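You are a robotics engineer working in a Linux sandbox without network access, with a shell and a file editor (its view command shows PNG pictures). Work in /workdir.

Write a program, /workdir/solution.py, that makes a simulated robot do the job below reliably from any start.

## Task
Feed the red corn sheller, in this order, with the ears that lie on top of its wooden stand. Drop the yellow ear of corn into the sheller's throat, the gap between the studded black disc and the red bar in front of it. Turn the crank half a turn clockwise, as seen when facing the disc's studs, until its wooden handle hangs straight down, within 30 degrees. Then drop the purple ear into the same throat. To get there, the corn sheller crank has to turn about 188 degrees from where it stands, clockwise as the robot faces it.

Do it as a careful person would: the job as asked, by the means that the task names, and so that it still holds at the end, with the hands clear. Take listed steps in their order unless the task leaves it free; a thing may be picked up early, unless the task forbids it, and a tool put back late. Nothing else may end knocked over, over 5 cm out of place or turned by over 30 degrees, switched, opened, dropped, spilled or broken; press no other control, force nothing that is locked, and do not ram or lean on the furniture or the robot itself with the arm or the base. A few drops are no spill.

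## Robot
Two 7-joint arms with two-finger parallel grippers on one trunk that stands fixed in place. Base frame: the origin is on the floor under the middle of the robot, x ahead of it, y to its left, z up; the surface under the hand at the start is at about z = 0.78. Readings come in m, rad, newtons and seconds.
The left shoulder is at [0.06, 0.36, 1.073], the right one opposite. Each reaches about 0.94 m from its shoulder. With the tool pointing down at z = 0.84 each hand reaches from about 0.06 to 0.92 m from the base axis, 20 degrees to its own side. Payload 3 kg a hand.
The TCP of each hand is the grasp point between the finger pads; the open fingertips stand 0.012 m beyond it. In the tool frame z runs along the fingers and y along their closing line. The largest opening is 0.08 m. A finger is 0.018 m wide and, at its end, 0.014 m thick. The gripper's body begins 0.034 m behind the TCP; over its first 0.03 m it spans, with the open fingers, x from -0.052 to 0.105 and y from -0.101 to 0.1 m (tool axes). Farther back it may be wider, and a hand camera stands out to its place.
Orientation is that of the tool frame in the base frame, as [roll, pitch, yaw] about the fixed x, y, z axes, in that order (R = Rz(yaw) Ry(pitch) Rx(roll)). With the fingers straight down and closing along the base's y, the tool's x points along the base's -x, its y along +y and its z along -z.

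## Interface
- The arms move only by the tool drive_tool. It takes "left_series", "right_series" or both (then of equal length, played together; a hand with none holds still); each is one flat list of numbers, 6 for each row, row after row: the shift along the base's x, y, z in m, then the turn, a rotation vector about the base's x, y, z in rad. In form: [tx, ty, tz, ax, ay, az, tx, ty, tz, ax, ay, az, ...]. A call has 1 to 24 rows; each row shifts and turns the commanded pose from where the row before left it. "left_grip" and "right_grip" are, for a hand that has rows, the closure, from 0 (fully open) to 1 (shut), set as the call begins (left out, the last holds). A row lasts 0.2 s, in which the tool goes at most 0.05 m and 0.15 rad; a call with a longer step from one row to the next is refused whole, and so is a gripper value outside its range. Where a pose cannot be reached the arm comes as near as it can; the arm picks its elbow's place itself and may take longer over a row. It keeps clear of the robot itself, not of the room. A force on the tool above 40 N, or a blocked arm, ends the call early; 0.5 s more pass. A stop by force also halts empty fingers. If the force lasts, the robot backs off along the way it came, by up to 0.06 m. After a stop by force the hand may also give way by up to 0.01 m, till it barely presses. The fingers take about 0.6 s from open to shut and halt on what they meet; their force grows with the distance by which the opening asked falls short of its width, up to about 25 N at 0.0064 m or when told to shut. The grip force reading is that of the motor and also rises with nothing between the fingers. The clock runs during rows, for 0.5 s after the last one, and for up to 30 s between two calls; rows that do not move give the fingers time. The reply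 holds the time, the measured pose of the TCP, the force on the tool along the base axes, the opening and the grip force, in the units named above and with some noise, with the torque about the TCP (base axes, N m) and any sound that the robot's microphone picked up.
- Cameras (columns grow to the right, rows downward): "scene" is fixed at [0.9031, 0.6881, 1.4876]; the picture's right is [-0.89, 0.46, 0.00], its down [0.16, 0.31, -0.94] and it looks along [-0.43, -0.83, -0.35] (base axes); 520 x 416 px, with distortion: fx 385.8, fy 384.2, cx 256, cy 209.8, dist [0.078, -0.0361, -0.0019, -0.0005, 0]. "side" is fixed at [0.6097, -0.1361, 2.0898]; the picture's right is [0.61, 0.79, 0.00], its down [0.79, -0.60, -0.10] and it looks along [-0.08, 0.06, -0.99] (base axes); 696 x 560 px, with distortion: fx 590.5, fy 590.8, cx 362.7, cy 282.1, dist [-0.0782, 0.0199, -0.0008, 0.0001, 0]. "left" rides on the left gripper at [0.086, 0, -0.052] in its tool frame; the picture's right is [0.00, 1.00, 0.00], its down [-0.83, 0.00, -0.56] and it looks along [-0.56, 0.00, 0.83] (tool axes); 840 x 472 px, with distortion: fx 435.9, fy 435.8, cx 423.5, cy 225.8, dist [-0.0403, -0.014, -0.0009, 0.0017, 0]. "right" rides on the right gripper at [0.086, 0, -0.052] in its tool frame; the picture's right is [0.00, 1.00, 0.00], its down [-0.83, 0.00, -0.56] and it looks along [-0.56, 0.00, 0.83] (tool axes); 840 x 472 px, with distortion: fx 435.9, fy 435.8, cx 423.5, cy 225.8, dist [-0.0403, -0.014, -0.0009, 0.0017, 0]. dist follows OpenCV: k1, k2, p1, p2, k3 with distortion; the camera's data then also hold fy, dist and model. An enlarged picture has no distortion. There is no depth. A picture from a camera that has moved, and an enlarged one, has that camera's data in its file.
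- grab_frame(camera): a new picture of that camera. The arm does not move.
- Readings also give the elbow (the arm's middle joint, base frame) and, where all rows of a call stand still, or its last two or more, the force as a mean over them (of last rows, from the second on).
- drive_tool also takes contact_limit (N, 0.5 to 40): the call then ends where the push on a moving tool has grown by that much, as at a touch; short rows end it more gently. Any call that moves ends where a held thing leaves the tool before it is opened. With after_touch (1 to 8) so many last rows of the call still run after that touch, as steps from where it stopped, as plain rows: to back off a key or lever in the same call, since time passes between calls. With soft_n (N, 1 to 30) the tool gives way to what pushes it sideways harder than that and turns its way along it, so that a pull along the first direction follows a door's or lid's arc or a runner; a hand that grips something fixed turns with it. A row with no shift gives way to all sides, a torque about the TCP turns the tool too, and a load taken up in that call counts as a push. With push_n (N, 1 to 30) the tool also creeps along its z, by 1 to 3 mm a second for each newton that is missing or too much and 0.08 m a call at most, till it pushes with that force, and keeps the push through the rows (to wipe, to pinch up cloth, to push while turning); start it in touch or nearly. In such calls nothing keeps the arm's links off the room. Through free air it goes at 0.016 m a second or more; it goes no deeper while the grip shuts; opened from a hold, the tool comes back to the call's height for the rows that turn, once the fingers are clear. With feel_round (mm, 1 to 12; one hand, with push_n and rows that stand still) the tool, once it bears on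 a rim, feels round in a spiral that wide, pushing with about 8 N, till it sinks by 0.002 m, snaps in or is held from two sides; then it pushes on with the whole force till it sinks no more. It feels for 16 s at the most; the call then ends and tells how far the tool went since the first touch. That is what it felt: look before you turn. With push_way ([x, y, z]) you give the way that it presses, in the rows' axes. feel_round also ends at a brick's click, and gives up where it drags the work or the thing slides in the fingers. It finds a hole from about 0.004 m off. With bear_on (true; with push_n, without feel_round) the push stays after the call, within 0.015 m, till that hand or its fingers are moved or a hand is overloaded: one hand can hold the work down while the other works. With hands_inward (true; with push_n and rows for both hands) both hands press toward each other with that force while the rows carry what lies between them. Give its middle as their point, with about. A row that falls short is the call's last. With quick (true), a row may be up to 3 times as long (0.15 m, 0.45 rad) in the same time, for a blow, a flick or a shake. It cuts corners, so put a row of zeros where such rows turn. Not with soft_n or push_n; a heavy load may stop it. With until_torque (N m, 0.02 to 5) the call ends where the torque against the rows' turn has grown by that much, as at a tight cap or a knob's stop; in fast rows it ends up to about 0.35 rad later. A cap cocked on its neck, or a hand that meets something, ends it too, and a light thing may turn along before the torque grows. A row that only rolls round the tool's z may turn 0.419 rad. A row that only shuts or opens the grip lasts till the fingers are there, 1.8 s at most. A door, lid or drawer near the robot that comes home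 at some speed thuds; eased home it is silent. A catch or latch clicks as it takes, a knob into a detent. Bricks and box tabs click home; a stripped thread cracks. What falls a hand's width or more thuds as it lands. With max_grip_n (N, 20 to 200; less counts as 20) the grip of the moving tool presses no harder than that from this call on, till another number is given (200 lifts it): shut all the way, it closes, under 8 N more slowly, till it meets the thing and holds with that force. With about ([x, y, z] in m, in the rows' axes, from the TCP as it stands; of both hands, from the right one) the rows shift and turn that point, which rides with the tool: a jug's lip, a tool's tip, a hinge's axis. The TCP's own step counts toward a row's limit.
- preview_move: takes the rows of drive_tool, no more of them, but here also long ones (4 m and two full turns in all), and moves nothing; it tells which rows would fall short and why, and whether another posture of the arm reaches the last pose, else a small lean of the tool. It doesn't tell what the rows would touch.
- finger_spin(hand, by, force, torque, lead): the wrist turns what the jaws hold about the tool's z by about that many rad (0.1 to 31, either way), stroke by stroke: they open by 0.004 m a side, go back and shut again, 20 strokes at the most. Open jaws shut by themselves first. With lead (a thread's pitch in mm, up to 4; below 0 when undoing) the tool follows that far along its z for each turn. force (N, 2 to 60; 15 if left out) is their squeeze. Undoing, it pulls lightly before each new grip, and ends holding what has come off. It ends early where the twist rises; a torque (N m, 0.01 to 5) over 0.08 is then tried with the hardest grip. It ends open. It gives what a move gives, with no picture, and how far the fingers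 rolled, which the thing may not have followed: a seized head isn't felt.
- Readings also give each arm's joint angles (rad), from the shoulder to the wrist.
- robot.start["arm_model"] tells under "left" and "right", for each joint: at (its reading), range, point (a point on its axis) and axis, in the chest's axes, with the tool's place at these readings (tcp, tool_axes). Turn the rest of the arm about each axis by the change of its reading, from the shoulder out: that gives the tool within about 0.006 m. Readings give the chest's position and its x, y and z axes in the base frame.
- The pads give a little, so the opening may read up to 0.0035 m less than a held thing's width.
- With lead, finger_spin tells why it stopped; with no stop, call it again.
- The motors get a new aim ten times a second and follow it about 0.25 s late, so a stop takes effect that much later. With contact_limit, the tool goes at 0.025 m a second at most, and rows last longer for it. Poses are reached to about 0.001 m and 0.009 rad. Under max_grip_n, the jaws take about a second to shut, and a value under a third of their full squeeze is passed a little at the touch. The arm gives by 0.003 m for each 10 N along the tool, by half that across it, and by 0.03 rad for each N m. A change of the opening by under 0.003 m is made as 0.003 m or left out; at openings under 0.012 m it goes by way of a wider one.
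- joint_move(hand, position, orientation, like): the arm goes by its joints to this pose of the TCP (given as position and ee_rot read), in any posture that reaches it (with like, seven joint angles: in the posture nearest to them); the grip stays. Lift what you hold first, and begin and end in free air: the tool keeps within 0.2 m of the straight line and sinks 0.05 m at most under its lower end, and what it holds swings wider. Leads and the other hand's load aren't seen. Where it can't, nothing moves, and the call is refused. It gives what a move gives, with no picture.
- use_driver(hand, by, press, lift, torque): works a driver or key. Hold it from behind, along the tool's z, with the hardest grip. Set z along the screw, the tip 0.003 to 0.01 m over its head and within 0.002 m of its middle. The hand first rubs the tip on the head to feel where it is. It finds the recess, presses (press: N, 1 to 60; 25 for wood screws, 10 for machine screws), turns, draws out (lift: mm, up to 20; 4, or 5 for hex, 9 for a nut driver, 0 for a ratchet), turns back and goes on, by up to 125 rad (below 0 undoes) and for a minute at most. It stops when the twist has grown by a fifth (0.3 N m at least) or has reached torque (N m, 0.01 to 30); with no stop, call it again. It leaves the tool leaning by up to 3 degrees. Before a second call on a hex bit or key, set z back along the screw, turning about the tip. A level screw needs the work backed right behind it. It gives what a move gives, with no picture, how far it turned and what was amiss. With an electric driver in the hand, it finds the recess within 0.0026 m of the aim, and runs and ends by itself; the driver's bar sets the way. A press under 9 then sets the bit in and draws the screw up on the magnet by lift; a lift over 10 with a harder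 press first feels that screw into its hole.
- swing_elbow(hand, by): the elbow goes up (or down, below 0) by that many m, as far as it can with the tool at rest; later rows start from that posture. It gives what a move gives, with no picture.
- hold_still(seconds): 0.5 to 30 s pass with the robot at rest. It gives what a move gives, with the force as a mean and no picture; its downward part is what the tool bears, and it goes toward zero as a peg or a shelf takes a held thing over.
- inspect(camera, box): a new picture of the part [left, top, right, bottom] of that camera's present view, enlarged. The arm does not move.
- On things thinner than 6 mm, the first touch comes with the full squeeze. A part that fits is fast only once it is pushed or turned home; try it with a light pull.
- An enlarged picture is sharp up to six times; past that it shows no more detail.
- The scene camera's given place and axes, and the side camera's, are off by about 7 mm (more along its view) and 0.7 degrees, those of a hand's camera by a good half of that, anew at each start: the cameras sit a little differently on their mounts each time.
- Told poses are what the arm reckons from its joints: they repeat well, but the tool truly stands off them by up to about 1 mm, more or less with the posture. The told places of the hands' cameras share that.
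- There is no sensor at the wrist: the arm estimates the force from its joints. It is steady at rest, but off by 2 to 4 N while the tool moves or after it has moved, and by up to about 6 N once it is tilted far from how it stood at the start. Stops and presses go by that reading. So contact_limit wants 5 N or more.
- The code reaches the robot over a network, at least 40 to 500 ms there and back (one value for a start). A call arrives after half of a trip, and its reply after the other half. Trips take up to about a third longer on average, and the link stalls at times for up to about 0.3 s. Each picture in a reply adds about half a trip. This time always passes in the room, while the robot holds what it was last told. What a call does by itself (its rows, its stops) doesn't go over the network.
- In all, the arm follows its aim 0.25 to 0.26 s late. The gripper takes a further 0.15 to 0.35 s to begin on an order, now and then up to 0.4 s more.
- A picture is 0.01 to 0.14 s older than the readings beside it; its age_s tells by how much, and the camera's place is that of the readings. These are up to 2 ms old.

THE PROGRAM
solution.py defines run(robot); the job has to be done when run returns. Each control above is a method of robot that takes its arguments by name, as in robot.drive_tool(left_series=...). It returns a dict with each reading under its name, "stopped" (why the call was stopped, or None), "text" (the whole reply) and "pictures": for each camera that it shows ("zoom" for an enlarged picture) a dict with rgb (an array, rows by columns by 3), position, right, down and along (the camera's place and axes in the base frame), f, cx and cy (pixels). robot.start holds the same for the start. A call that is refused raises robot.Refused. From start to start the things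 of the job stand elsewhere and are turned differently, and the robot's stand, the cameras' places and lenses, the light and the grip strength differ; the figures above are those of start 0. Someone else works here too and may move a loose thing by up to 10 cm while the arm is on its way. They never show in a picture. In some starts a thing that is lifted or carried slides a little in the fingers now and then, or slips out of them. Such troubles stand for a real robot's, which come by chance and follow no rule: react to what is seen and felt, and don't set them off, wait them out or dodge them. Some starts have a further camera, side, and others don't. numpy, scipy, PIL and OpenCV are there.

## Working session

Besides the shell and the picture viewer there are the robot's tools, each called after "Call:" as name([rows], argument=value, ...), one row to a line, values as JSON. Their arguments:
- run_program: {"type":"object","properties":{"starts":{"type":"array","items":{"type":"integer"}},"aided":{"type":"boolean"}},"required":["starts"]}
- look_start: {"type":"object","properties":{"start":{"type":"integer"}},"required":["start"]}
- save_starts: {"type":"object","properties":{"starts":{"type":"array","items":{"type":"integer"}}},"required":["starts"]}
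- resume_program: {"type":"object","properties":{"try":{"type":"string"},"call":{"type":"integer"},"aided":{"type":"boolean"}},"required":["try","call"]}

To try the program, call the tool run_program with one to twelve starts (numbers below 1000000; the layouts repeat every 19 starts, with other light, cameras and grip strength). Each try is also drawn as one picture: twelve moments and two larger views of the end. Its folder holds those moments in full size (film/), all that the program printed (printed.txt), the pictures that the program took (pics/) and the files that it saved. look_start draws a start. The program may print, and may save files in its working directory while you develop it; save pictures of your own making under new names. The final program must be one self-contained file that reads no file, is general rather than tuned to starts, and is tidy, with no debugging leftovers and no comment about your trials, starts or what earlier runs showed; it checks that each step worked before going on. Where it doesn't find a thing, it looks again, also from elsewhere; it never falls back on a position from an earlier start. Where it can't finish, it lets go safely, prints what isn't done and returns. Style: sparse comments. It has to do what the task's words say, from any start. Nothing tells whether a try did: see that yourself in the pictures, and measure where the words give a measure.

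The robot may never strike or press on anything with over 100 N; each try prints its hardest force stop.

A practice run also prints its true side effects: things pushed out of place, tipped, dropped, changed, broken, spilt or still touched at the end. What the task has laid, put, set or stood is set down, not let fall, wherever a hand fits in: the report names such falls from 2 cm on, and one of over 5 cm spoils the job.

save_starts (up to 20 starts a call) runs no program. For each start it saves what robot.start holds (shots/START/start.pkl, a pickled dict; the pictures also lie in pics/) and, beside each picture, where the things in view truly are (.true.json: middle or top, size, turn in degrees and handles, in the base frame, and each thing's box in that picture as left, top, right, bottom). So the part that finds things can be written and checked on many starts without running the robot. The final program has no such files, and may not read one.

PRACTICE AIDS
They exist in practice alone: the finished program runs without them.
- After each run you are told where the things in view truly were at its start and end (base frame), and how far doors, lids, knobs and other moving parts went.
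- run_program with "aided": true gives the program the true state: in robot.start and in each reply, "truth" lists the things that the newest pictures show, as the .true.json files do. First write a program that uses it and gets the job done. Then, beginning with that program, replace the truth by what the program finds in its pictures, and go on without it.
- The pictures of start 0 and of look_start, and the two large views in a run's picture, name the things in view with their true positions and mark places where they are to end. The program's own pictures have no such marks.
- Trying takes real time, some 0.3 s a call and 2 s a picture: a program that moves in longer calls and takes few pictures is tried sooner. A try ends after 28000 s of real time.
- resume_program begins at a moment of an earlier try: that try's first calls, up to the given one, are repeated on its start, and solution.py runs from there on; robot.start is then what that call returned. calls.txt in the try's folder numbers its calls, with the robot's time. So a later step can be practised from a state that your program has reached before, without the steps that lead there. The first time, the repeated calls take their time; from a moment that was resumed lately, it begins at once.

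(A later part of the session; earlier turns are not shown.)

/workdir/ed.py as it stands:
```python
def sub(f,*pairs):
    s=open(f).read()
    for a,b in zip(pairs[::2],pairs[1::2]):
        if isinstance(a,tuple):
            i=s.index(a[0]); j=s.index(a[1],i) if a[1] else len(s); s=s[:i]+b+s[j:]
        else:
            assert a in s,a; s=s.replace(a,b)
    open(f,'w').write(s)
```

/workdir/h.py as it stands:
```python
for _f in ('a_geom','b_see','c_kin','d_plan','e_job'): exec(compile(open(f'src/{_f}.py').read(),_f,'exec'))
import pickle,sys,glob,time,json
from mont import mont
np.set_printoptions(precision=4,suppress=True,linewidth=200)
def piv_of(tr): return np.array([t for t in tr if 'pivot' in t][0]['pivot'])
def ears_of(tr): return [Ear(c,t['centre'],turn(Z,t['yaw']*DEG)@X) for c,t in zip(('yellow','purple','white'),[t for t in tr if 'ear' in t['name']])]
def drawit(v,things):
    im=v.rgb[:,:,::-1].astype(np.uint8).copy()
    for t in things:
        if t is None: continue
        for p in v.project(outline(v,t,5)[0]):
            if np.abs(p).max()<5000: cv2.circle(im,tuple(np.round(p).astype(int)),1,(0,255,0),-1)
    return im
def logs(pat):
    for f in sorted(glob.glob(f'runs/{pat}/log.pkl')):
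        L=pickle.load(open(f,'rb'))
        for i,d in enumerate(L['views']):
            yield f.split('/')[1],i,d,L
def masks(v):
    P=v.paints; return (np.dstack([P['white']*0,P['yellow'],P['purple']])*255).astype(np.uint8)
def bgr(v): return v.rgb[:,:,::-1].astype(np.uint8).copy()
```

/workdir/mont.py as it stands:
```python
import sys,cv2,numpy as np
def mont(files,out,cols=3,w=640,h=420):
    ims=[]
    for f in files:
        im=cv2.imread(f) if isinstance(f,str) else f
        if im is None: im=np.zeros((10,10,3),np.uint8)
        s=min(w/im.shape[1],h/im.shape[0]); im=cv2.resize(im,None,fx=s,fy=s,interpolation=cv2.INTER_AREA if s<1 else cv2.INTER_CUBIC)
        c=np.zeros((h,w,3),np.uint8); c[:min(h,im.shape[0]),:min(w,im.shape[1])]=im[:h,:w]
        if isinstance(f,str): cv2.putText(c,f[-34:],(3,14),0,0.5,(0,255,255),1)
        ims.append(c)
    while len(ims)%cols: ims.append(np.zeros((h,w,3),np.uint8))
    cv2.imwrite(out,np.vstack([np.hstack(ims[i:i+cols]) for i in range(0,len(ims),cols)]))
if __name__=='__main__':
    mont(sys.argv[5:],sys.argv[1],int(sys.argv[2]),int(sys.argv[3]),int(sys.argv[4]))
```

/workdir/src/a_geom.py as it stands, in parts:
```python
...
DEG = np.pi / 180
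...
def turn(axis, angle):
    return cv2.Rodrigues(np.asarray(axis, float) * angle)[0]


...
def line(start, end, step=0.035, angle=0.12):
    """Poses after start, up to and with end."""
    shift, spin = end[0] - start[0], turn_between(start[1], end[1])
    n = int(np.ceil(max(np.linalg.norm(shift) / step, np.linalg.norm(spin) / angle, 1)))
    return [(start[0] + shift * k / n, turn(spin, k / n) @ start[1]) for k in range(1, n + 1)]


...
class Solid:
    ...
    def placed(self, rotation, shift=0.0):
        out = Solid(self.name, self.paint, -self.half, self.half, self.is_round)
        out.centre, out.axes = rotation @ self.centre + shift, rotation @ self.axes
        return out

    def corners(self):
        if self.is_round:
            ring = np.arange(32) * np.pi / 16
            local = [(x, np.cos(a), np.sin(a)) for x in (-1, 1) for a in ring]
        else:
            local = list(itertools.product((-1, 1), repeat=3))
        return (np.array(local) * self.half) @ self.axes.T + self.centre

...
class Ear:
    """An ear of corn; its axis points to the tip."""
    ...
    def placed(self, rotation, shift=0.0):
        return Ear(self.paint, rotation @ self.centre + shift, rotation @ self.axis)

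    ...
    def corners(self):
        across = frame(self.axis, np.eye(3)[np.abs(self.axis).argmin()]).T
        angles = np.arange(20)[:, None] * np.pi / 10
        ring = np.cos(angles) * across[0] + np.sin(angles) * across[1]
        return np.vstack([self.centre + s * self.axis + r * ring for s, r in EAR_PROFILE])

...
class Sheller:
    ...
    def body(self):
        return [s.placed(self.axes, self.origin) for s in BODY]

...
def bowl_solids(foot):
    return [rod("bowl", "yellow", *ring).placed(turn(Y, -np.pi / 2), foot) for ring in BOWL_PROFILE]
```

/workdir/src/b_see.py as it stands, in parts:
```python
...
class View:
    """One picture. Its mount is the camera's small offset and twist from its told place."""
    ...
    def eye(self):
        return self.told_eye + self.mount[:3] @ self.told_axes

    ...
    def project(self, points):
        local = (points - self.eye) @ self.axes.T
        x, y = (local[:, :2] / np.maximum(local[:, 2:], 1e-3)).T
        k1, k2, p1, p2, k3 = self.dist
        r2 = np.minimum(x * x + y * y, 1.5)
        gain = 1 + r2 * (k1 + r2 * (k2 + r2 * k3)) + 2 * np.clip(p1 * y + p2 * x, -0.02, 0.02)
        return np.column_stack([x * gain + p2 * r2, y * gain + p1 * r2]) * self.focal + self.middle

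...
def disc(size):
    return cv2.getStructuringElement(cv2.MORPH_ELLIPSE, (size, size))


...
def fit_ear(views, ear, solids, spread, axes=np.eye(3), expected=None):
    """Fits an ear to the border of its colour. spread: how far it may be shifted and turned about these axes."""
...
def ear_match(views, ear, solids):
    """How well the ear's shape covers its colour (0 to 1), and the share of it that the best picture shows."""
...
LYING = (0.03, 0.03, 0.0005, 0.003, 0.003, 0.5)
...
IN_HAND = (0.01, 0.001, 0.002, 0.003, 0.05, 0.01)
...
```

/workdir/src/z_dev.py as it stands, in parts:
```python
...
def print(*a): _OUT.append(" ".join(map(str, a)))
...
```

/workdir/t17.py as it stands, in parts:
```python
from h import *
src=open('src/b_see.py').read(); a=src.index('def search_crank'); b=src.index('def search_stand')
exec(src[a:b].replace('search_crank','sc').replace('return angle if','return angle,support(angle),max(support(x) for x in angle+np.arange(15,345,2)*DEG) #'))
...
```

Call:
run_program(starts=[100,211,1032,5003,20444,77715,131106,250007,400018,612349,800020,999331])

```text
start 100: the program ran to its end; ended at 160 s after 86 calls; force stops 0; side effects: none; picture: runs/012_start100/film.png
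truly, at the start (base frame, m): dried corn ear middle [0.335, -0.063, 0.799], turned -151.0 degrees; corn sheller's throat top [0.575, -0.13, 0.985], turned 0.0 degrees; corn sheller crank middle [0.641, -0.127, 1.022], turned to 172.0 degrees (shut 0.0, open 360.0); dried corn ear middle [0.397, 0.187, 0.799], turned -79.0 degrees
truly, at the end (base frame, m): dried corn ear middle [0.581, -0.13, 1.008], turned -89.0 degrees; corn sheller's throat top [0.575, -0.13, 0.985], turned 0.0 degrees; corn sheller crank middle [0.641, -0.13, 0.978], turned to 359.9 degrees (shut 0.0, open 360.0); dried corn ear middle [0.555, -0.125, 1.037], turned -87.0 degrees
truly, parts that move: corn sheller crank turns from 0 (shut) to 360 (open) degrees: 172 at the start, 172 to 360.7 on the way, 359.9 at the end
Both ears are in the throat and the crank's handle hangs down.
cpu 14 feeds 2 turns 1 stops 0

start 211: the program ran to its end; ended at 155 s after 86 calls; force stops 0; side effects: none; picture: runs/012_start211/film.png
truly, at the start (base frame, m): dried corn ear middle [0.333, -0.041, 0.799], turned -90.0 degrees; corn sheller's throat top [0.575, -0.13, 0.985], turned 0.0 degrees; corn sheller crank middle [0.641, -0.127, 1.022], turned to 172.0 degrees (shut 0.0, open 360.0); dried corn ear middle [0.436, 0.253, 0.799], turned 145.0 degrees
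truly, at the end (base frame, m): dried corn ear middle [0.581, -0.137, 1.008], turned -89.0 degrees; corn sheller's throat top [0.575, -0.13, 0.985], turned 0.0 degrees; corn sheller crank middle [0.641, -0.13, 0.978], turned to 359.0 degrees (shut 0.0, open 360.0); dried corn ear middle [0.555, -0.134, 1.037], turned 93.0 degrees
truly, parts that move: corn sheller crank turns from 0 (shut) to 360 (open) degrees: 172 at the start, 171.9 to 359 on the way, 359 at the end
Both ears are in the throat and the crank's handle hangs down.
cpu 14 feeds 2 turns 1 stops 0

start 1032: the program ran to its end; ended at 173 s after 86 calls; force stops 0; side effects: none; picture: runs/012_start1032/film.png
truly, at the start (base frame, m): dried corn ear middle [0.406, -0.079, 0.799], turned -65.0 degrees; corn sheller's throat top [0.625, -0.13, 0.985], turned 0.0 degrees; corn sheller crank middle [0.691, -0.127, 1.022], turned to 172.0 degrees (shut 0.0, open 360.0); dried corn ear middle [0.454, 0.184, 0.799], turned -143.0 degrees
truly, at the end (base frame, m): dried corn ear middle [0.631, -0.125, 1.008], turned -89.0 degrees; corn sheller's throat top [0.625, -0.13, 0.985], turned 0.0 degrees; corn sheller crank middle [0.691, -0.131, 0.978], turned to 357.3 degrees (shut 0.0, open 360.0); dried corn ear middle [0.605, -0.131, 1.036], turned -87.0 degrees
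truly, parts that move: corn sheller crank turns from 0 (shut) to 360 (open) degrees: 172 at the start, 172 to 357.3 on the way, 357.3 at the end
Both ears are in the throat and the crank's handle hangs down.
cpu 14 feeds 2 turns 1 stops 0

start 5003: the program ran to its end; ended at 169 s after 86 calls; force stops 0; side effects: none; picture: runs/012_start5003/film.png
truly, at the start (base frame, m): dried corn ear middle [0.406, -0.079, 0.799], turned -65.0 degrees; corn sheller's throat top [0.625, -0.13, 0.985], turned 0.0 degrees; corn sheller crank middle [0.691, -0.127, 1.022], turned to 172.0 degrees (shut 0.0, open 360.0); dried corn ear middle [0.454, 0.184, 0.799], turned -143.0 degrees
truly, at the end (base frame, m): dried corn ear middle [0.631, -0.129, 1.008], turned -89.0 degrees; corn sheller's throat top [0.625, -0.13, 0.985], turned 0.0 degrees; corn sheller crank middle [0.691, -0.13, 0.978], turned to 360.5 degrees (shut 0.0, open 360.0); dried corn ear middle [0.605, -0.128, 1.037], turned -87.0 degrees
truly, parts that move: corn sheller crank turns from 0 (shut) to 360 (open) degrees: 172 at the start, 171.8 to 361.1 on the way, 360.5 at the end
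Both ears are in the throat and the crank's handle hangs down.
cpu 14 feeds 2 turns 1 stops 0

start 20444: the program ran to its end; ended at 163 s after 86 calls; force stops 0; side effects: none; picture: runs/012_start20444/film.png
truly, at the start (base frame, m): dried corn ear middle [0.331, -0.137, 0.799], turned 54.0 degrees; corn sheller's throat top [0.575, -0.18, 0.985], turned 0.0 degrees; corn sheller crank middle [0.641, -0.177, 1.022], turned to 172.0 degrees (shut 0.0, open 360.0); dried corn ear middle [0.468, 0.068, 0.799], turned -54.0 degrees
truly, at the end (base frame, m): dried corn ear middle [0.581, -0.179, 1.008], turned 89.0 degrees; corn sheller's throat top [0.575, -0.18, 0.985], turned 0.0 degrees; corn sheller crank middle [0.641, -0.18, 0.978], turned to 359.4 degrees (shut 0.0, open 360.0); dried corn ear middle [0.555, -0.167, 1.036], turned -93.0 degrees
truly, parts that move: corn sheller crank turns from 0 (shut) to 360 (open) degrees: 172 at the start, 171.9 to 360.1 on the way, 359.4 at the end
Both ears are in the throat and the crank's handle hangs down.
cpu 15 feeds 2 turns 1 stops 0

start 77715: the program ran to its end; ended at 154 s after 86 calls; force stops 0; side effects: none; picture: runs/012_start77715/film.png
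truly, at the start (base frame, m): dried corn ear middle [0.335, -0.063, 0.799], turned -151.0 degrees; corn sheller's throat top [0.575, -0.13, 0.985], turned 0.0 degrees; corn sheller crank middle [0.641, -0.127, 1.022], turned to 172.0 degrees (shut 0.0, open 360.0); dried corn ear middle [0.397, 0.187, 0.799], turned -79.0 degrees
truly, at the end (base frame, m): dried corn ear middle [0.581, -0.129, 1.008], turned -89.0 degrees; corn sheller's throat top [0.575, -0.13, 0.985], turned 0.0 degrees; corn sheller crank middle [0.641, -0.131, 0.978], turned to 358.1 degrees (shut 0.0, open 360.0); dried corn ear middle [0.554, -0.121, 1.037], turned -87.0 degrees
truly, parts that move: corn sheller crank turns from 0 (shut) to 360 (open) degrees: 172 at the start, 171.1 to 358.1 on the way, 358.1 at the end
Both ears are in the throat and the crank's handle hangs down.
cpu 15 feeds 2 turns 1 stops 0

start 131106: the program ran to its end; ended at 164 s after 86 calls; force stops 0; side effects: none; picture: runs/012_start131106/film.png
truly, at the start (base frame, m): dried corn ear middle [0.406, -0.079, 0.799], turned -65.0 degrees; corn sheller's throat top [0.625, -0.13, 0.985], turned 0.0 degrees; corn sheller crank middle [0.691, -0.127, 1.022], turned to 172.0 degrees (shut 0.0, open 360.0); dried corn ear middle [0.454, 0.184, 0.799], turned -143.0 degrees
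truly, at the end (base frame, m): dried corn ear middle [0.63, -0.129, 1.008], turned -89.0 degrees; corn sheller's throat top [0.625, -0.13, 0.985], turned 0.0 degrees; corn sheller crank middle [0.691, -0.13, 0.978], turned to 359.3 degrees (shut 0.0, open 360.0); dried corn ear middle [0.605, -0.125, 1.037], turned -87.0 degrees
truly, parts that move: corn sheller crank turns from 0 (shut) to 360 (open) degrees: 172 at the start, 171.7 to 359.3 on the way, 359.3 at the end
Both ears are in the throat and the crank's handle hangs down.
cpu 15 feeds 2 turns 1 stops 0

start 250007: the program ran to its end; ended at 158 s after 86 calls; force stops 0; side effects: none; picture: runs/012_start250007/film.png
truly, at the start (base frame, m): dried corn ear middle [0.335, -0.063, 0.799], turned -151.0 degrees; corn sheller's throat top [0.575, -0.13, 0.985], turned 0.0 degrees; corn sheller crank middle [0.641, -0.127, 1.022], turned to 172.0 degrees (shut 0.0, open 360.0); dried corn ear middle [0.397, 0.187, 0.799], turned -79.0 degrees
truly, at the end (base frame, m): dried corn ear middle [0.581, -0.128, 1.008], turned -89.0 degrees; corn sheller's throat top [0.575, -0.13, 0.985], turned 0.0 degrees; corn sheller crank middle [0.641, -0.131, 0.978], turned to 357.8 degrees (shut 0.0, open 360.0); dried corn ear middle [0.555, -0.136, 1.036], turned -87.0 degrees
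truly, parts that move: corn sheller crank turns from 0 (shut) to 360 (open) degrees: 172 at the start, 172 to 357.8 on the way, 357.8 at the end
Both ears are in the throat and the crank's handle hangs down.
cpu 15 feeds 2 turns 1 stops 0

start 400018: the program ran to its end; ended at 157 s after 86 calls; force stops 0; side effects: none; picture: runs/012_start400018/film.png
truly, at the start (base frame, m): dried corn ear middle [0.459, -0.044, 0.799], turned 80.0 degrees; corn sheller's throat top [0.625, -0.13, 0.985], turned 0.0 degrees; corn sheller crank middle [0.691, -0.127, 1.022], turned to 172.0 degrees (shut 0.0, open 360.0); dried corn ear middle [0.509, 0.118, 0.799], turned 129.0 degrees
truly, at the end (base frame, m): dried corn ear middle [0.631, -0.136, 1.008], turned 89.0 degrees; corn sheller's throat top [0.625, -0.13, 0.985], turned 0.0 degrees; corn sheller crank middle [0.691, -0.131, 0.978], turned to 357.8 degrees (shut 0.0, open 360.0); dried corn ear middle [0.605, -0.125, 1.036], turned 87.0 degrees
truly, parts that move: corn sheller crank turns from 0 (shut) to 360 (open) degrees: 172 at the start, 171.4 to 357.8 on the way, 357.8 at the end
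Both ears are in the throat and the crank's handle hangs down.
cpu 15 feeds 2 turns 1 stops 0

start 612349: the program ran to its end; ended at 178 s after 86 calls; force stops 0; side effects: none; picture: runs/012_start612349/film.png
truly, at the start (base frame, m): dried corn ear middle [0.429, -0.031, 0.799], turned -94.0 degrees; corn sheller's throat top [0.575, -0.08, 0.985], turned 0.0 degrees; corn sheller crank middle [0.641, -0.077, 1.022], turned to 172.0 degrees (shut 0.0, open 360.0); dried corn ear middle [0.534, 0.15, 0.799], turned 28.0 degrees
truly, at the end (base frame, m): dried corn ear middle [0.581, -0.08, 1.008], turned -89.0 degrees; corn sheller's throat top [0.575, -0.08, 0.985], turned 0.0 degrees; corn sheller crank middle [0.641, -0.08, 0.978], turned to 360.1 degrees (shut 0.0, open 360.0); dried corn ear middle [0.555, -0.089, 1.036], turned 94.0 degrees
truly, parts that move: corn sheller crank turns from 0 (shut) to 360 (open) degrees: 172 at the start, 171.8 to 360.7 on the way, 360.1 at the end
Both ears are in the throat and the crank's handle hangs down.
cpu 14 feeds 2 turns 1 stops 0

start 800020: the program ran to its end; ended at 161 s after 86 calls; force stops 0; side effects: none; picture: runs/012_start800020/film.png
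truly, at the start (base frame, m): dried corn ear middle [0.406, -0.079, 0.799], turned -65.0 degrees; corn sheller's throat top [0.625, -0.13, 0.985], turned 0.0 degrees; corn sheller crank middle [0.691, -0.127, 1.022], turned to 172.0 degrees (shut 0.0, open 360.0); dried corn ear middle [0.454, 0.184, 0.799], turned -143.0 degrees
truly, at the end (base frame, m): dried corn ear middle [0.631, -0.131, 1.008], turned -89.0 degrees; corn sheller's throat top [0.625, -0.13, 0.985], turned 0.0 degrees; corn sheller crank middle [0.691, -0.131, 0.978], turned to 357.2 degrees (shut 0.0, open 360.0); dried corn ear middle [0.605, -0.122, 1.037], turned -87.0 degrees
truly, parts that move: corn sheller crank turns from 0 (shut) to 360 (open) degrees: 172 at the start, 171.1 to 357.2 on the way, 357.2 at the end
Both ears are in the throat and the crank's handle hangs down.
cpu 15 feeds 2 turns 1 stops 0

start 999331: the program ran to its end; ended at 192 s after 107 calls; force stops 0; side effects: none; picture: runs/012_start999331/film.png
truly, at the start (base frame, m): dried corn ear middle [0.402, -0.117, 0.799], turned 3.0 degrees; corn sheller's throat top [0.575, -0.18, 0.985], turned 0.0 degrees; corn sheller crank middle [0.641, -0.177, 1.022], turned to 172.0 degrees (shut 0.0, open 360.0); dried corn ear middle [0.461, 0.036, 0.799], turned -33.0 degrees
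truly, at the end (base frame, m): dried corn ear middle [0.581, -0.175, 1.008], turned 89.0 degrees; corn sheller's throat top [0.575, -0.18, 0.985], turned 0.0 degrees; corn sheller crank middle [0.641, -0.18, 0.978], turned to 359.9 degrees (shut 0.0, open 360.0); dried corn ear middle [0.555, -0.166, 1.036], turned -93.0 degrees
truly, parts that move: corn sheller crank turns from 0 (shut) to 360 (open) degrees: 172 at the start, 171.7 to 360.7 on the way, 359.9 at the end
Both ears are in the throat and the crank's handle hangs down.
cpu 20 feeds 3 turns 1 stops 0
```

```bash
cd /workdir && sed 's/,x\[[^]]*\]//; s/right //' runs/012_start999331/trace.txt | grep  'view\|search_ear\|still\|find_ear\|plan_grasp\|in_hand'| cut -c1-200; grep -h in_hand runs/01[012]*/trace.txt | sed 's/.*Ear(//; s/TRUE.*//' | tr -d '[],)' | awk '{print}' | sed 's/yellow//; s/purple//; s/-/ -/g' | awk '{printf "%s %s %s | ", $1,$3,$6; if (NR%6==0) print ""}'
```

```text
  [view 0 right]
  [view 1 right]
  [view 2 left]
  [view 3 left]
  search_ear -> [Ear(yellow,[-0.198  0.062 -0.2  ],[ 0.998  0.06  -0.   ]),0.934] 
  search_ear -> [Ear(yellow,[-0.198  0.062 -0.199],[ 0.998  0.058 -0.031]),0.931] 
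  search_ear -> [Ear(purple,[-0.14   0.215 -0.2  ],[ 0.834 -0.551 -0.   ]),0.902] 
  search_ear -> [Ear(purple,[-0.139  0.215 -0.202],[ 0.837 -0.547 -0.022]),0.912] 
  search_ear -> [Ear(white,[ 0.134  0.278 -0.2  ],[-0.024 -1.    -0.   ]),0.884] 
  search_ear -> [Ear(white,[ 0.134  0.277 -0.2  ],[ 0.023 -0.995 -0.092]),0.895] 
  plan_grasp -> [Grasp(right,-1,0.008,[0. 0. 0.],0.076,[-0.  0. -0.]),[ 0.373 -0.543  0.216  2.105  0.111  1.57   0.498]] 
    [view 4 right]
  still_there -> Ear(yellow,[-0.196  0.064 -0.2  ],[ 0.999  0.045 -0.   ]) match [0.943,1.000]
    [view 5 right]
  still_there -> Ear(yellow,[-0.197  0.064 -0.2  ],[ 0.999  0.047 -0.001]) match [0.935,1.000]
    [view 6 right]
  still_there -> Ear(yellow,[-0.198  0.064 -0.2  ],[ 0.999  0.033 -0.001]) match [0.925,0.869]
    [view 7 right]
  in_hand -> Ear(yellow,[-0.006  0.001  0.   ],[-0.997 -0.013  0.072])   TRUE 
  [view 8 right]
  [view 9 right]
    search_ear -> [Ear(yellow,[-0.021  0.007  0.008],[ 0.061  0.995 -0.074]),0.800] 
find_ear -> Ear(yellow,[-0.021  0.007  0.008],[ 0.061  0.995 -0.074]) 
  [view 10 right]
  [view 11 right]
  [view 12 right]
  [view 13 right]
    search_ear -> [Ear(yellow,[-0.02   0.006  0.008],[ 0.063  0.996 -0.06 ]),0.810] 
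find_ear -> Ear(yellow,[-0.02   0.006  0.008],[ 0.063  0.996 -0.06 ]) 
  plan_grasp -> [Grasp(left,-1,0.008,[0. 0. 0.],0.076,[-0.  0. -0.]),[ 0.389 -0.266  0.255  1.866  0.066  1.533  0.05 ]] 
    [view 14 left]
  still_there -> None match [0.761,0.999]
  [view 15 right]
  [view 16 right]
    search_ear -> [None,0] 
  [view 17 right]
  [view 18 right]
  [view 19 left]
  [view 20 left]
  search_ear -> [None,0] 
  search_ear -> [None,0] 
  search_ear -> [Ear(purple,[-0.139  0.214 -0.2  ],[ 0.834 -0.552 -0.   ]),0.918] 
  search_ear -> [Ear(purple,[-0.139  0.214 -0.201],[ 0.836 -0.548 -0.017]),0.920] 
  search_ear -> [Ear(white,[ 0.133  0.279 -0.2  ],[-0.01 -1.   -0.  ]),0.874] 
  search_ear -> [Ear(white,[ 0.133  0.278 -0.199],[ 0.011 -0.999 -0.046]),0.872] 
find_ear -> Ear(purple,[-0.139  0.214 -0.2  ],[ 0.834 -0.552 -0.   ]) 
  plan_grasp -> [Grasp(left,-1,0.008,[0. 0. 0.],0.076,[-0.  0. -0.]),[ 0.389 -0.264  0.255  1.864  0.066  1.533  0.049]] 
    [view 21 left]
  still_there -> Ear(purple,[-0.133  0.212 -0.2  ],[ 0.831 -0.557 -0.   ]) match [0.893,1.000]
    [view 22 left]
  still_there -> Ear(purple,[-0.138  0.215 -0.2  ],[ 0.832 -0.555 -0.001]) match [0.927,1.000]
    [view 23 left]
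  still_there -> Ear(purple,[-0.138  0.214 -0.199],[ 0.825 -0.566 -0.002]) match [0.928,0.881]
    [view 24 left]
  in_hand -> Ear(purple,[-0.015  0.001 -0.001],[-0.994 -0.     0.108])   TRUE 
  [view 25 right]
  [view 26 right]
    search_ear -> [Ear(purple,[-0.045  0.019  0.035],[-0.044 -0.995  0.085]),0.824] 
find_ear -> Ear(purple,[-0.045  0.019  0.035],[-0.044 -0.995  0.085]) 
  [view 27 right]
-0.007 0.001 0.056 | -0.004 -0.001 0.089 | -0.008 0.002 0.061 | -0.006 -0.001 -0.009 | -0.023 0. 0.034 | -0.007 -0.002 -0.006 | 
-0.005 0.001 -0.008 | -0.007 -0. 0.034 | -0.034 0.009 0.284 | -0.005 -0.002 0.08 | -0.008 0.001 -0.023 | -0.009 -0.001 0.043 | 
-0.037 0.001 0.025 | -0.007 -0.003 -0.032 | -0.009 0.001 0.067 | -0.007 -0.002 -0.049 | -0.009 0.0061.  | -0.009 -0.002 -0.066 | 
-0.007 -0.001 -0.023 | -0.009 -0.002 -0.034 | -0.009 0.0031.  | -0.008 -0.001 0.031 | -0.008 0.0011.  | -0.007 -0.001 -0.02 | 
-0.005 0.002 0.057 | -0.008 -0.002 0.045 | -0.007 0.002 0.076 | -0.008 0.0011.  | -0.009 0.001 0.005 | -0.008 -0. -0.007 | 
-0.008 -0. -0.009 | -0.007 0.0011.  | -0.037 0.011 0.258 | -0.007 -0.002 -0.03 | -0.006 0. -0.012 | -0.008 -0. 0.051 | 
-0.006 0. 0.056 | -0.007 0.001 0.041 | -0.008 0.0031.  | -0.009 0. 0.036 | -0.007 0.0011.  | -0.011 -0.001 0.06 | 
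-0.006 0.003 0.048 | -0.004 -0.003 -0.059 | -0.009 -0. 0.054 | -0.005 -0.002 -0.056 | -0.007 0. 0.055 | -0.008 0. 0.042 | 
-0.007 0.001 -0.013 | -0.006 -0. 0.002 | -0.007 0.001 -0.008 | -0.008 0.001 0.034 | -0.009 0.005 -0.024 | -0.009 -0.003 -0.065 | 
-0.01 0.001 0.053 | -0.007 -0.003 -0.054 | -0.034 0.009 0.278 | -0.006 -0.001 0.071 | -0.006 0.001 -0.002 | -0.017 -0.002 0.1 | 
-0.009 -0.001 0.057 | -0.005 -0.003 -0.042 | -0.006 0. 0.072 | -0.015 -0.001 0.108 | 
```

```bash
cd /workdir && cat > t20.py <<'E'
from h import *
ims=[]
for n,i,d,L in logs(sys.argv[1]):
    if str(i) in sys.argv[2:]:
        v=View(d['cam'],d,L['mounts'][d['cam']]); ims+=[bgr(v),masks(v)]
mont(ims,'v/a.png',2 if len(ims)<8 else 4,700 if len(ims)<8 else 490,394 if len(ims)<8 else 275)
E
python3 t20.py 012_start999331 14 22 24
```

```text
(no output)
```

View /workdir/v/a.png

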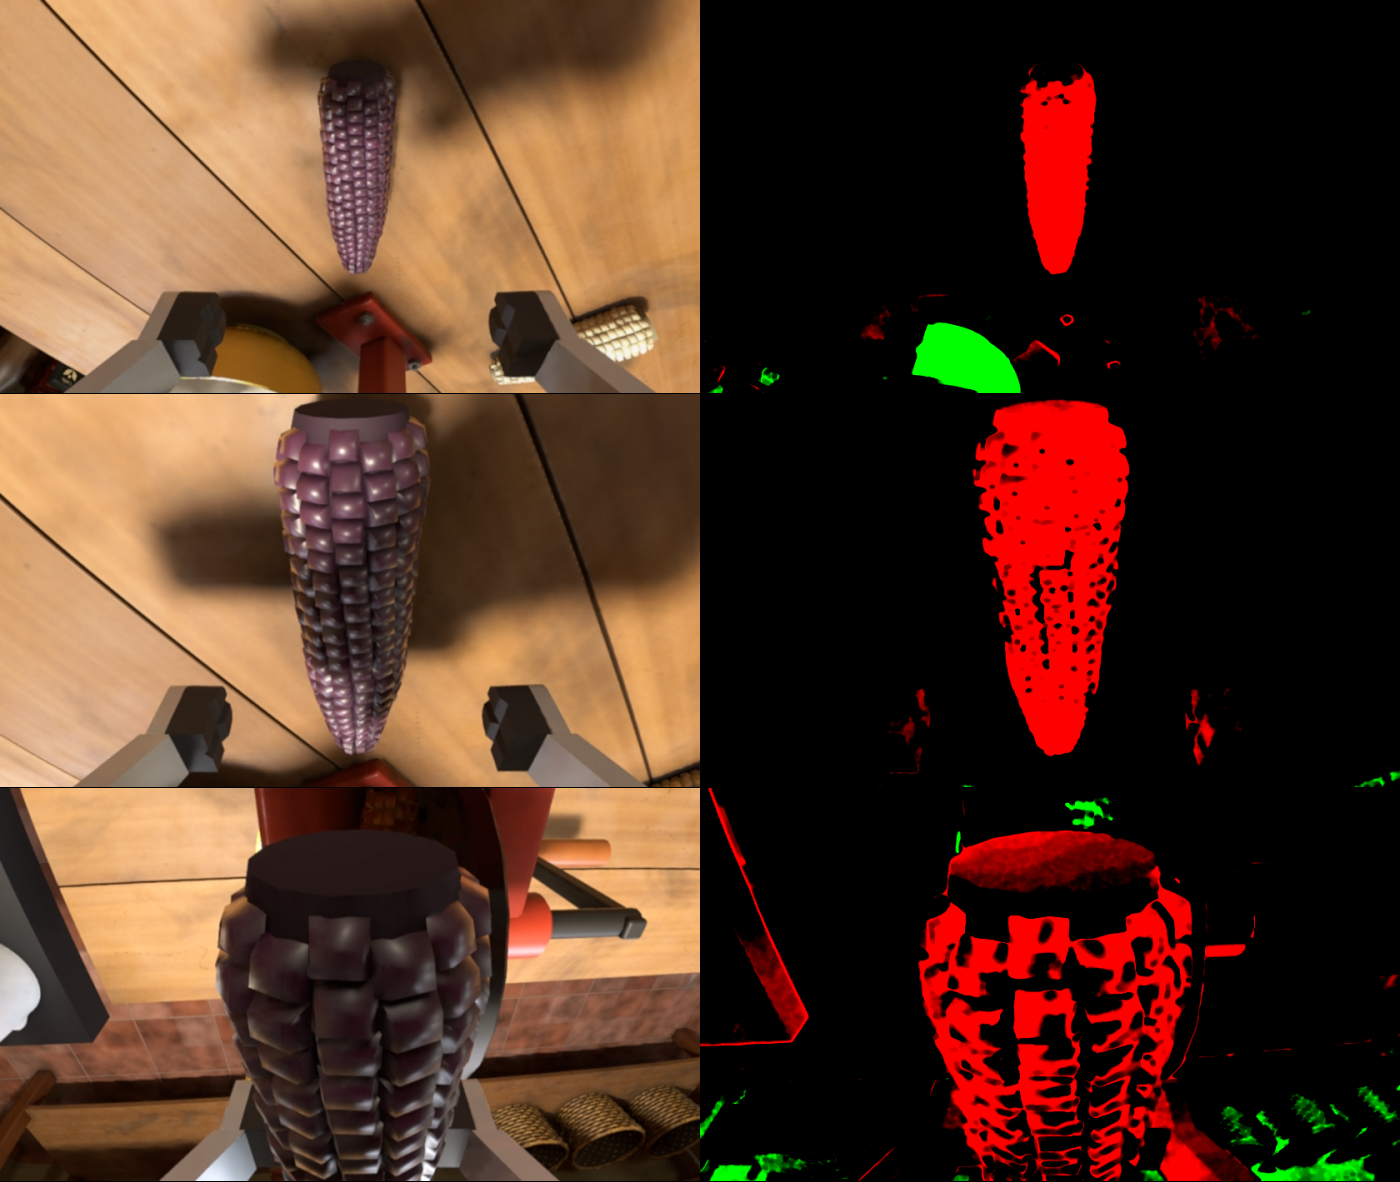

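```bash
cd /workdir && cat > t21.py <<'E'
from h import *
# feature statistics inside and just outside the true purple ear, close views, by darkness
I=[];O=[];OT=[]
for n,i,d,L in logs('01[01]_*'):
    if not d['truth'] or not d['tag'].endswith(('still_there','in_hand')): continue
    E=[e for e in [Ear('purple',t['centre'],turn(Z,t['yaw']*DEG)@X) for t in d['truth'] if 'ear' in t['name']]]
    e=min(E,key=lambda e:np.linalg.norm(e.centre-d['pose'][0]))
    v=View(d['cam'],d,L['mounts'][d['cam']])
    if ear_match([v],e,[])[0]<0.5: continue
    r, g, b = np.log(cv2.GaussianBlur(v.rgb, (0, 0), 1.3) + 4).transpose(2, 0, 1)
    blue, green, light = b - g + 0.52, g - r + 0.39, r - 5.0
    wood = (np.abs(blue) < 0.2) & (np.abs(green) < 0.15) & (light > -0.7)
    if wood.mean() > 0.05: blue, green, light = (c - np.median(c[wood]) for c in (blue, green, light))
    m=np.zeros(r.shape,np.uint8); cv2.fillConvexPoly(m,cv2.convexHull(np.clip(v.project(e.corners()),-3000,3000).astype(np.int32)),1)
    F=np.dstack([blue,green,light]); ins=cv2.erode(m,disc(15))>0; out=(cv2.dilate(m,disc(101))>0)&(cv2.dilate(m,disc(25))==0); out[330:]=0
    I.append(F[ins][::7]); (OT if d['tag'].endswith('in_hand') else O).append(F[out][::7])
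I,O,OT=map(np.vstack,(I,O,OT)); ims=[]
for lo,hi in ((-1.3,-0.9),(-1.6,-1.3),(-1.8,-1.6),(-2.0,-1.8),(-2.3,-2.0),(-4,-2.3)):
    im=np.zeros((400,400,3),np.uint8)
    for c,A in enumerate((OT,O,I)):
        a=A[(A[:,2]>lo)&(A[:,2]<hi)]
        H=np.histogram2d(a[:,1],a[:,0],200,[[-0.5,0.5],[-0.3,0.9]])[0]
        im[:,:,c]=cv2.resize(np.clip(np.log1p(H)*70,0,255).astype(np.uint8),(400,400),interpolation=0)
    for x in (0,0.3,0.6): cv2.line(im,(int((x+.3)/1.2*400),0),(int((x+.3)/1.2*400),399),(90,90,90))
    for y in (-.25,0,.25): cv2.line(im,(0,int((y+.5)*400)),(399,int((y+.5)*400)),(90,90,90))
    cv2.line(im,(0,int(((-0.3-.17)/1.4+.5)*400)),(400,int(((0.9-.17)/1.4+.5)*400)),(255,255,255))
    cv2.putText(im,f'{lo}..{hi}',(5,15),0,0.5,(255,255,255)); ims.append(im)
mont(ims,'v/a.png',3,400,400)
E
python3 t21.py
```

```text
(no output)
```

View /workdir/v/a.png

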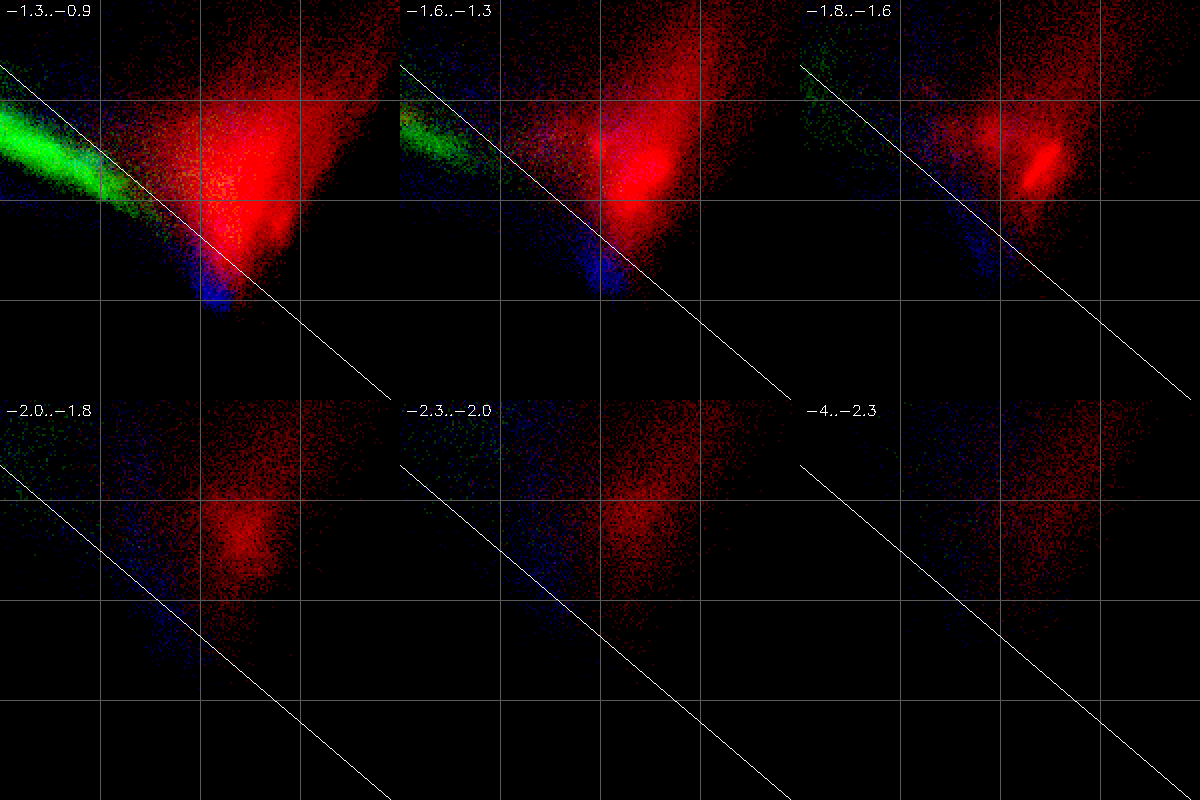

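```bash
cd /workdir && cat > t15.py <<'E'
from h import *
import collections
src=open('src/b_see.py').read()
for a,b in zip(sys.argv[2::2],sys.argv[3::2]): assert a in src; src=src.replace(a,b)
exec(src)
res=collections.defaultdict(list); prev=None; k=0
for n,i,d,L in logs(sys.argv[1]):
    if not d['truth'] or not d['tag'].endswith(('still_there','in_hand')): k=0; continue
    k+=1
    v=View(d['cam'],d,L['mounts'][d['cam']]); sh=Sheller(*L['sheller']); fx=sh.body()+bowl_solids(sh.origin+[-0.015,-0.005,-0.22])
    t=min([t for t in d['truth'] if 'ear' in t['name']],key=lambda t:np.linalg.norm(t['centre']-d['pose'][0]))
    e=max([Ear(p,t['centre'],turn(Z,t['yaw']*DEG)@X) for p in ('yellow','purple')],key=lambda e:ear_match([v],e,[])[0])
    if k<4: f=fit_ear([v],e,fx,LYING); m=ear_match([v],f,fx)[0]
    else: f=fit_ear([v],e,[],IN_HAND,d['pose'][1]); m=ear_match([v],f,[])[0]
    D=f.centre-e.centre; res[e.paint,k].append((D@e.axis,np.linalg.norm(D-e.axis*(D@e.axis)),m))
for k in sorted(res):
    a=np.array(res[k]); print(k,len(a),'along',a[:,0].min().round(4),a[:,0].max().round(4),'across',a[:,1].max().round(4),'match',a[:,2].min().round(2))
E
python3 t15.py '01[01]_*'; python3 t15.py '01[01]_*' 'light + 1.7)' 'light + 2.3)'
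```

```text
('purple', 1) 20 along -0.0041 0.0051 across 0.0023 match 0.91
('purple', 2) 20 along -0.0024 0.002 across 0.0029 match 0.83
('purple', 3) 20 along -0.0032 0.0021 across 0.003 match 0.81
('purple', 4) 20 along -0.0056 0.0025 across 0.0032 match 0.75
('yellow', 1) 20 along -0.0013 0.0033 across 0.0019 match 0.87
('yellow', 2) 20 along -0.0007 0.0034 across 0.002 match 0.84
('yellow', 3) 20 along -0.0012 0.004 across 0.011 match 0.85
('yellow', 4) 20 along -0.0031 0.0032 across 0.0045 match 0.8
('purple', 1) 20 along -0.0029 0.0025 across 0.0023 match 0.91
('purple', 2) 20 along -0.0024 0.002 across 0.0029 match 0.83
('purple', 3) 20 along -0.003 0.0021 across 0.003 match 0.82
('purple', 4) 20 along -0.0021 0.0028 across 0.0034 match 0.85
('yellow', 1) 20 along -0.0013 0.0033 across 0.0019 match 0.87
('yellow', 2) 20 along -0.0007 0.0034 across 0.002 match 0.84
('yellow', 3) 20 along -0.0012 0.004 across 0.011 match 0.85
('yellow', 4) 20 along -0.0031 0.0032 across 0.0045 match 0.8
```

```bash
cd /workdir && cat > e.py <<'E'
from ed import sub
sub('src/b_see.py','light + 1.7)','light + 2.3)')
sub('t15.py','''    if k<4: f=''','''    if k==3: res[e.paint,9].append((ear_match([v],f.placed(np.eye(3),0.03*f.axis),fx)[0],ear_match([v],f.placed(np.eye(3),0.015*np.cross(Z,f.axis)),fx)[0],ear_match([v],f,fx)[0]))
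    if k<4: f=''','''    D=f.centre-e.centre;''','''    if np.linalg.norm(f.centre-e.centre)>0.005: print(n,i,k,f.centre-e.centre)
    D=f.centre-e.centre;''')
E
python3 e.py; python3 t15.py '01[01]_*'
```

```text
011_start12 7 4 [-0.0008 -0.0025  0.0044]
011_start23 6 3 [-0.01   -0.005   0.0004]
('purple', 1) 20 along -0.0029 0.0025 across 0.0023 match 0.91
('purple', 2) 20 along -0.0024 0.002 across 0.0029 match 0.83
('purple', 3) 20 along -0.003 0.0021 across 0.003 match 0.82
('purple', 4) 20 along -0.0021 0.0028 across 0.0034 match 0.85
('purple', 9) 20 along 0.4371 0.7396 across 0.5734 match 0.79
('yellow', 1) 20 along -0.0013 0.0033 across 0.0019 match 0.87
('yellow', 2) 20 along -0.0007 0.0034 across 0.002 match 0.84
('yellow', 3) 20 along -0.0012 0.004 across 0.011 match 0.85
('yellow', 4) 20 along -0.0031 0.0032 across 0.0045 match 0.8
('yellow', 9) 20 along 0.4839 0.7431 across 0.665 match 0.85
```

```bash
cd /workdir && sed -n '/^survey/,/^try_feeding/p' runs/011_start23/trace.txt | cut -c1-230; python3 t20.py 011_start23 4 5 6
```

```text
survey -> None Sheller([ 0.65 -0.08  1.  ],0.000,-7.7)[Ear(yellow,[-0.188  0.022 -0.2  ],[ 0.283 -0.959 -0.   ]),Ear(purple,[-0.116  0.351 -0.2  ],[-0.997 -0.08   0.   ]),Ear(white,[ 0.143  0.279 -0.2  ],[-0.008 -1.    -0.   ])]
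    plan_carry -> [[P([-0.21   0.095  0.135],z[ 0.073 -0.248 -0.966],x[-0.274  0.926 -0.259]),P([-0.047  0.036  0.135],z[ 0.084 -0.259 -0.962],x[ 0.022  0.966 -0.258])],-1] 
    plan_release -> P([-0.052 -0.036  0.06 ],z[ 0.084  0.259 -0.962],x[ 0.023 -0.966 -0.258]) 
  plan_grasp -> [Grasp(left,-1,0.036,[  0. -15.   0.],0.076,[-0.  0. -0.]),[ 0.265 -0.302  0.356  1.952  0.277  1.275 -0.721]] 
  travel -> True left t=28.6 P([-0.21   0.095 -0.066],z[ 0.076 -0.25  -0.965],x[-0.274  0.926 -0.261]) w=0.0801 F=[-1.1 -0.3  0.1]  
    [view 4 left]
  still_there -> Ear(yellow,[-0.188  0.022 -0.2  ],[ 0.28  -0.96  -0.001]) match [0.950,1.000]  TRUE [-0.188  0.023 -0.201]y-74.0t1 crank-8.0 [-0.116  0.351 -0.201]y-176.0t1 [ 0.141  0.28  -0.201]y-90.0t1
  grip -> 0.076 left t=30.2 P([-0.209  0.096 -0.066],z[ 0.076 -0.25  -0.965],x[-0.274  0.926 -0.261]) w=0.076 F=[-0.8 -0.3  0. ]  
  go -> True left t=31.5 P([-0.202  0.069 -0.151],z[ 0.075 -0.25  -0.965],x[-0.273  0.926 -0.261]) w=0.076 F=[-1.9 -0.7  0.1]  
    [view 5 left]
  still_there -> Ear(yellow,[-0.188  0.022 -0.2  ],[ 0.28  -0.96  -0.001]) match [0.900,1.000]  TRUE [-0.188  0.023 -0.201]y-74.0t1 crank-8.0 [-0.116  0.351 -0.201]y-176.0t1 [ 0.141  0.28  -0.201]y-90.0t1
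  go -> True left t=34.5 P([-0.198  0.058 -0.199],z[ 0.076 -0.25  -0.965],x[-0.274  0.926 -0.261]) w=0.076 F=[-0.8  2.6 -0.5]  
    [view 6 left]
  still_there -> Ear(yellow,[-0.197  0.019 -0.2  ],[ 0.133 -0.991 -0.001]) match [0.944,0.854]  TRUE [-0.188  0.023 -0.201]y-74.0t1 crank-8.0 [-0.116  0.351 -0.201]y-176.0t1 [ 0.141  0.28  -0.201]y-90.0t1
  grip -> 0.040 left t=37.0 P([-0.198  0.058 -0.199],z[ 0.076 -0.25  -0.965],x[-0.274  0.926 -0.261]) w=0.0399 F=[-1.   2.8 -0.6]  
  go -> True left t=38.8 P([-0.209  0.096 -0.066],z[ 0.074 -0.248 -0.966],x[-0.275  0.926 -0.259]) w=0.0399 F=[-1.   1.3 -2.7]  
  plan_carry -> [[P([-0.209  0.096  0.135],z[ 0.074 -0.248 -0.966],x[-0.275  0.926 -0.259]),P([-0.047  0.036  0.135],z[ 0.084 -0.259 -0.962],x[ 0.022  0.966 -0.258])],-1] 
  go -> True left t=42.1 P([-0.047  0.037  0.136],z[ 0.087 -0.262 -0.961],x[ 0.02   0.965 -0.261]) w=0.0399 F=[-1.4  0.8 -0.6]  
    [view 7 left]
  in_hand -> Ear(yellow,[-0.037 -0.     0.011],[-0.966  0.001  0.258])   TRUE [-0.034  0.001  0.011]t5
  plan_release -> P([-0.052  0.039  0.056],z[ 0.084 -0.258 -0.962],x[ 0.023  0.966 -0.257]) 
  go -> True left t=43.3 P([-0.051  0.04   0.135],z[ 0.086 -0.262 -0.961],x[ 0.018  0.965 -0.261]) w=0.0399 F=[-1.1  1.1 -0.4]  
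  go -> True left t=47.1 P([-0.051  0.04   0.057],z[ 0.083 -0.26  -0.962],x[ 0.027  0.966 -0.259]) w=0.0399 F=[-0.3  1.7 -1.6]  
  grip -> 0.049 left t=48.8 P([-0.051  0.04   0.057],z[ 0.083 -0.26  -0.962],x[ 0.027  0.966 -0.259]) w=0.049 F=[-0.7  0.8 -0.9]  
  go -> True left t=51.9 P([-0.051  0.04   0.136],z[ 0.083 -0.26  -0.962],x[ 0.027  0.966 -0.259]) w=0.049 F=[-1.1 -0.2 -1. ]  
  grip -> 0.080 left t=53.2 P([-0.051  0.04   0.136],z[ 0.083 -0.26  -0.962],x[ 0.027  0.966 -0.259]) w=0.0801 F=[-1.1 -0.1 -0.9]  
  grip -> 0.080 left t=53.2 P([-0.051  0.04   0.136],z[ 0.083 -0.26  -0.962],x[ 0.027  0.966 -0.259]) w=0.0801 F=[-1.1 -0.1 -0.9]  
try_feeding -> None 
```

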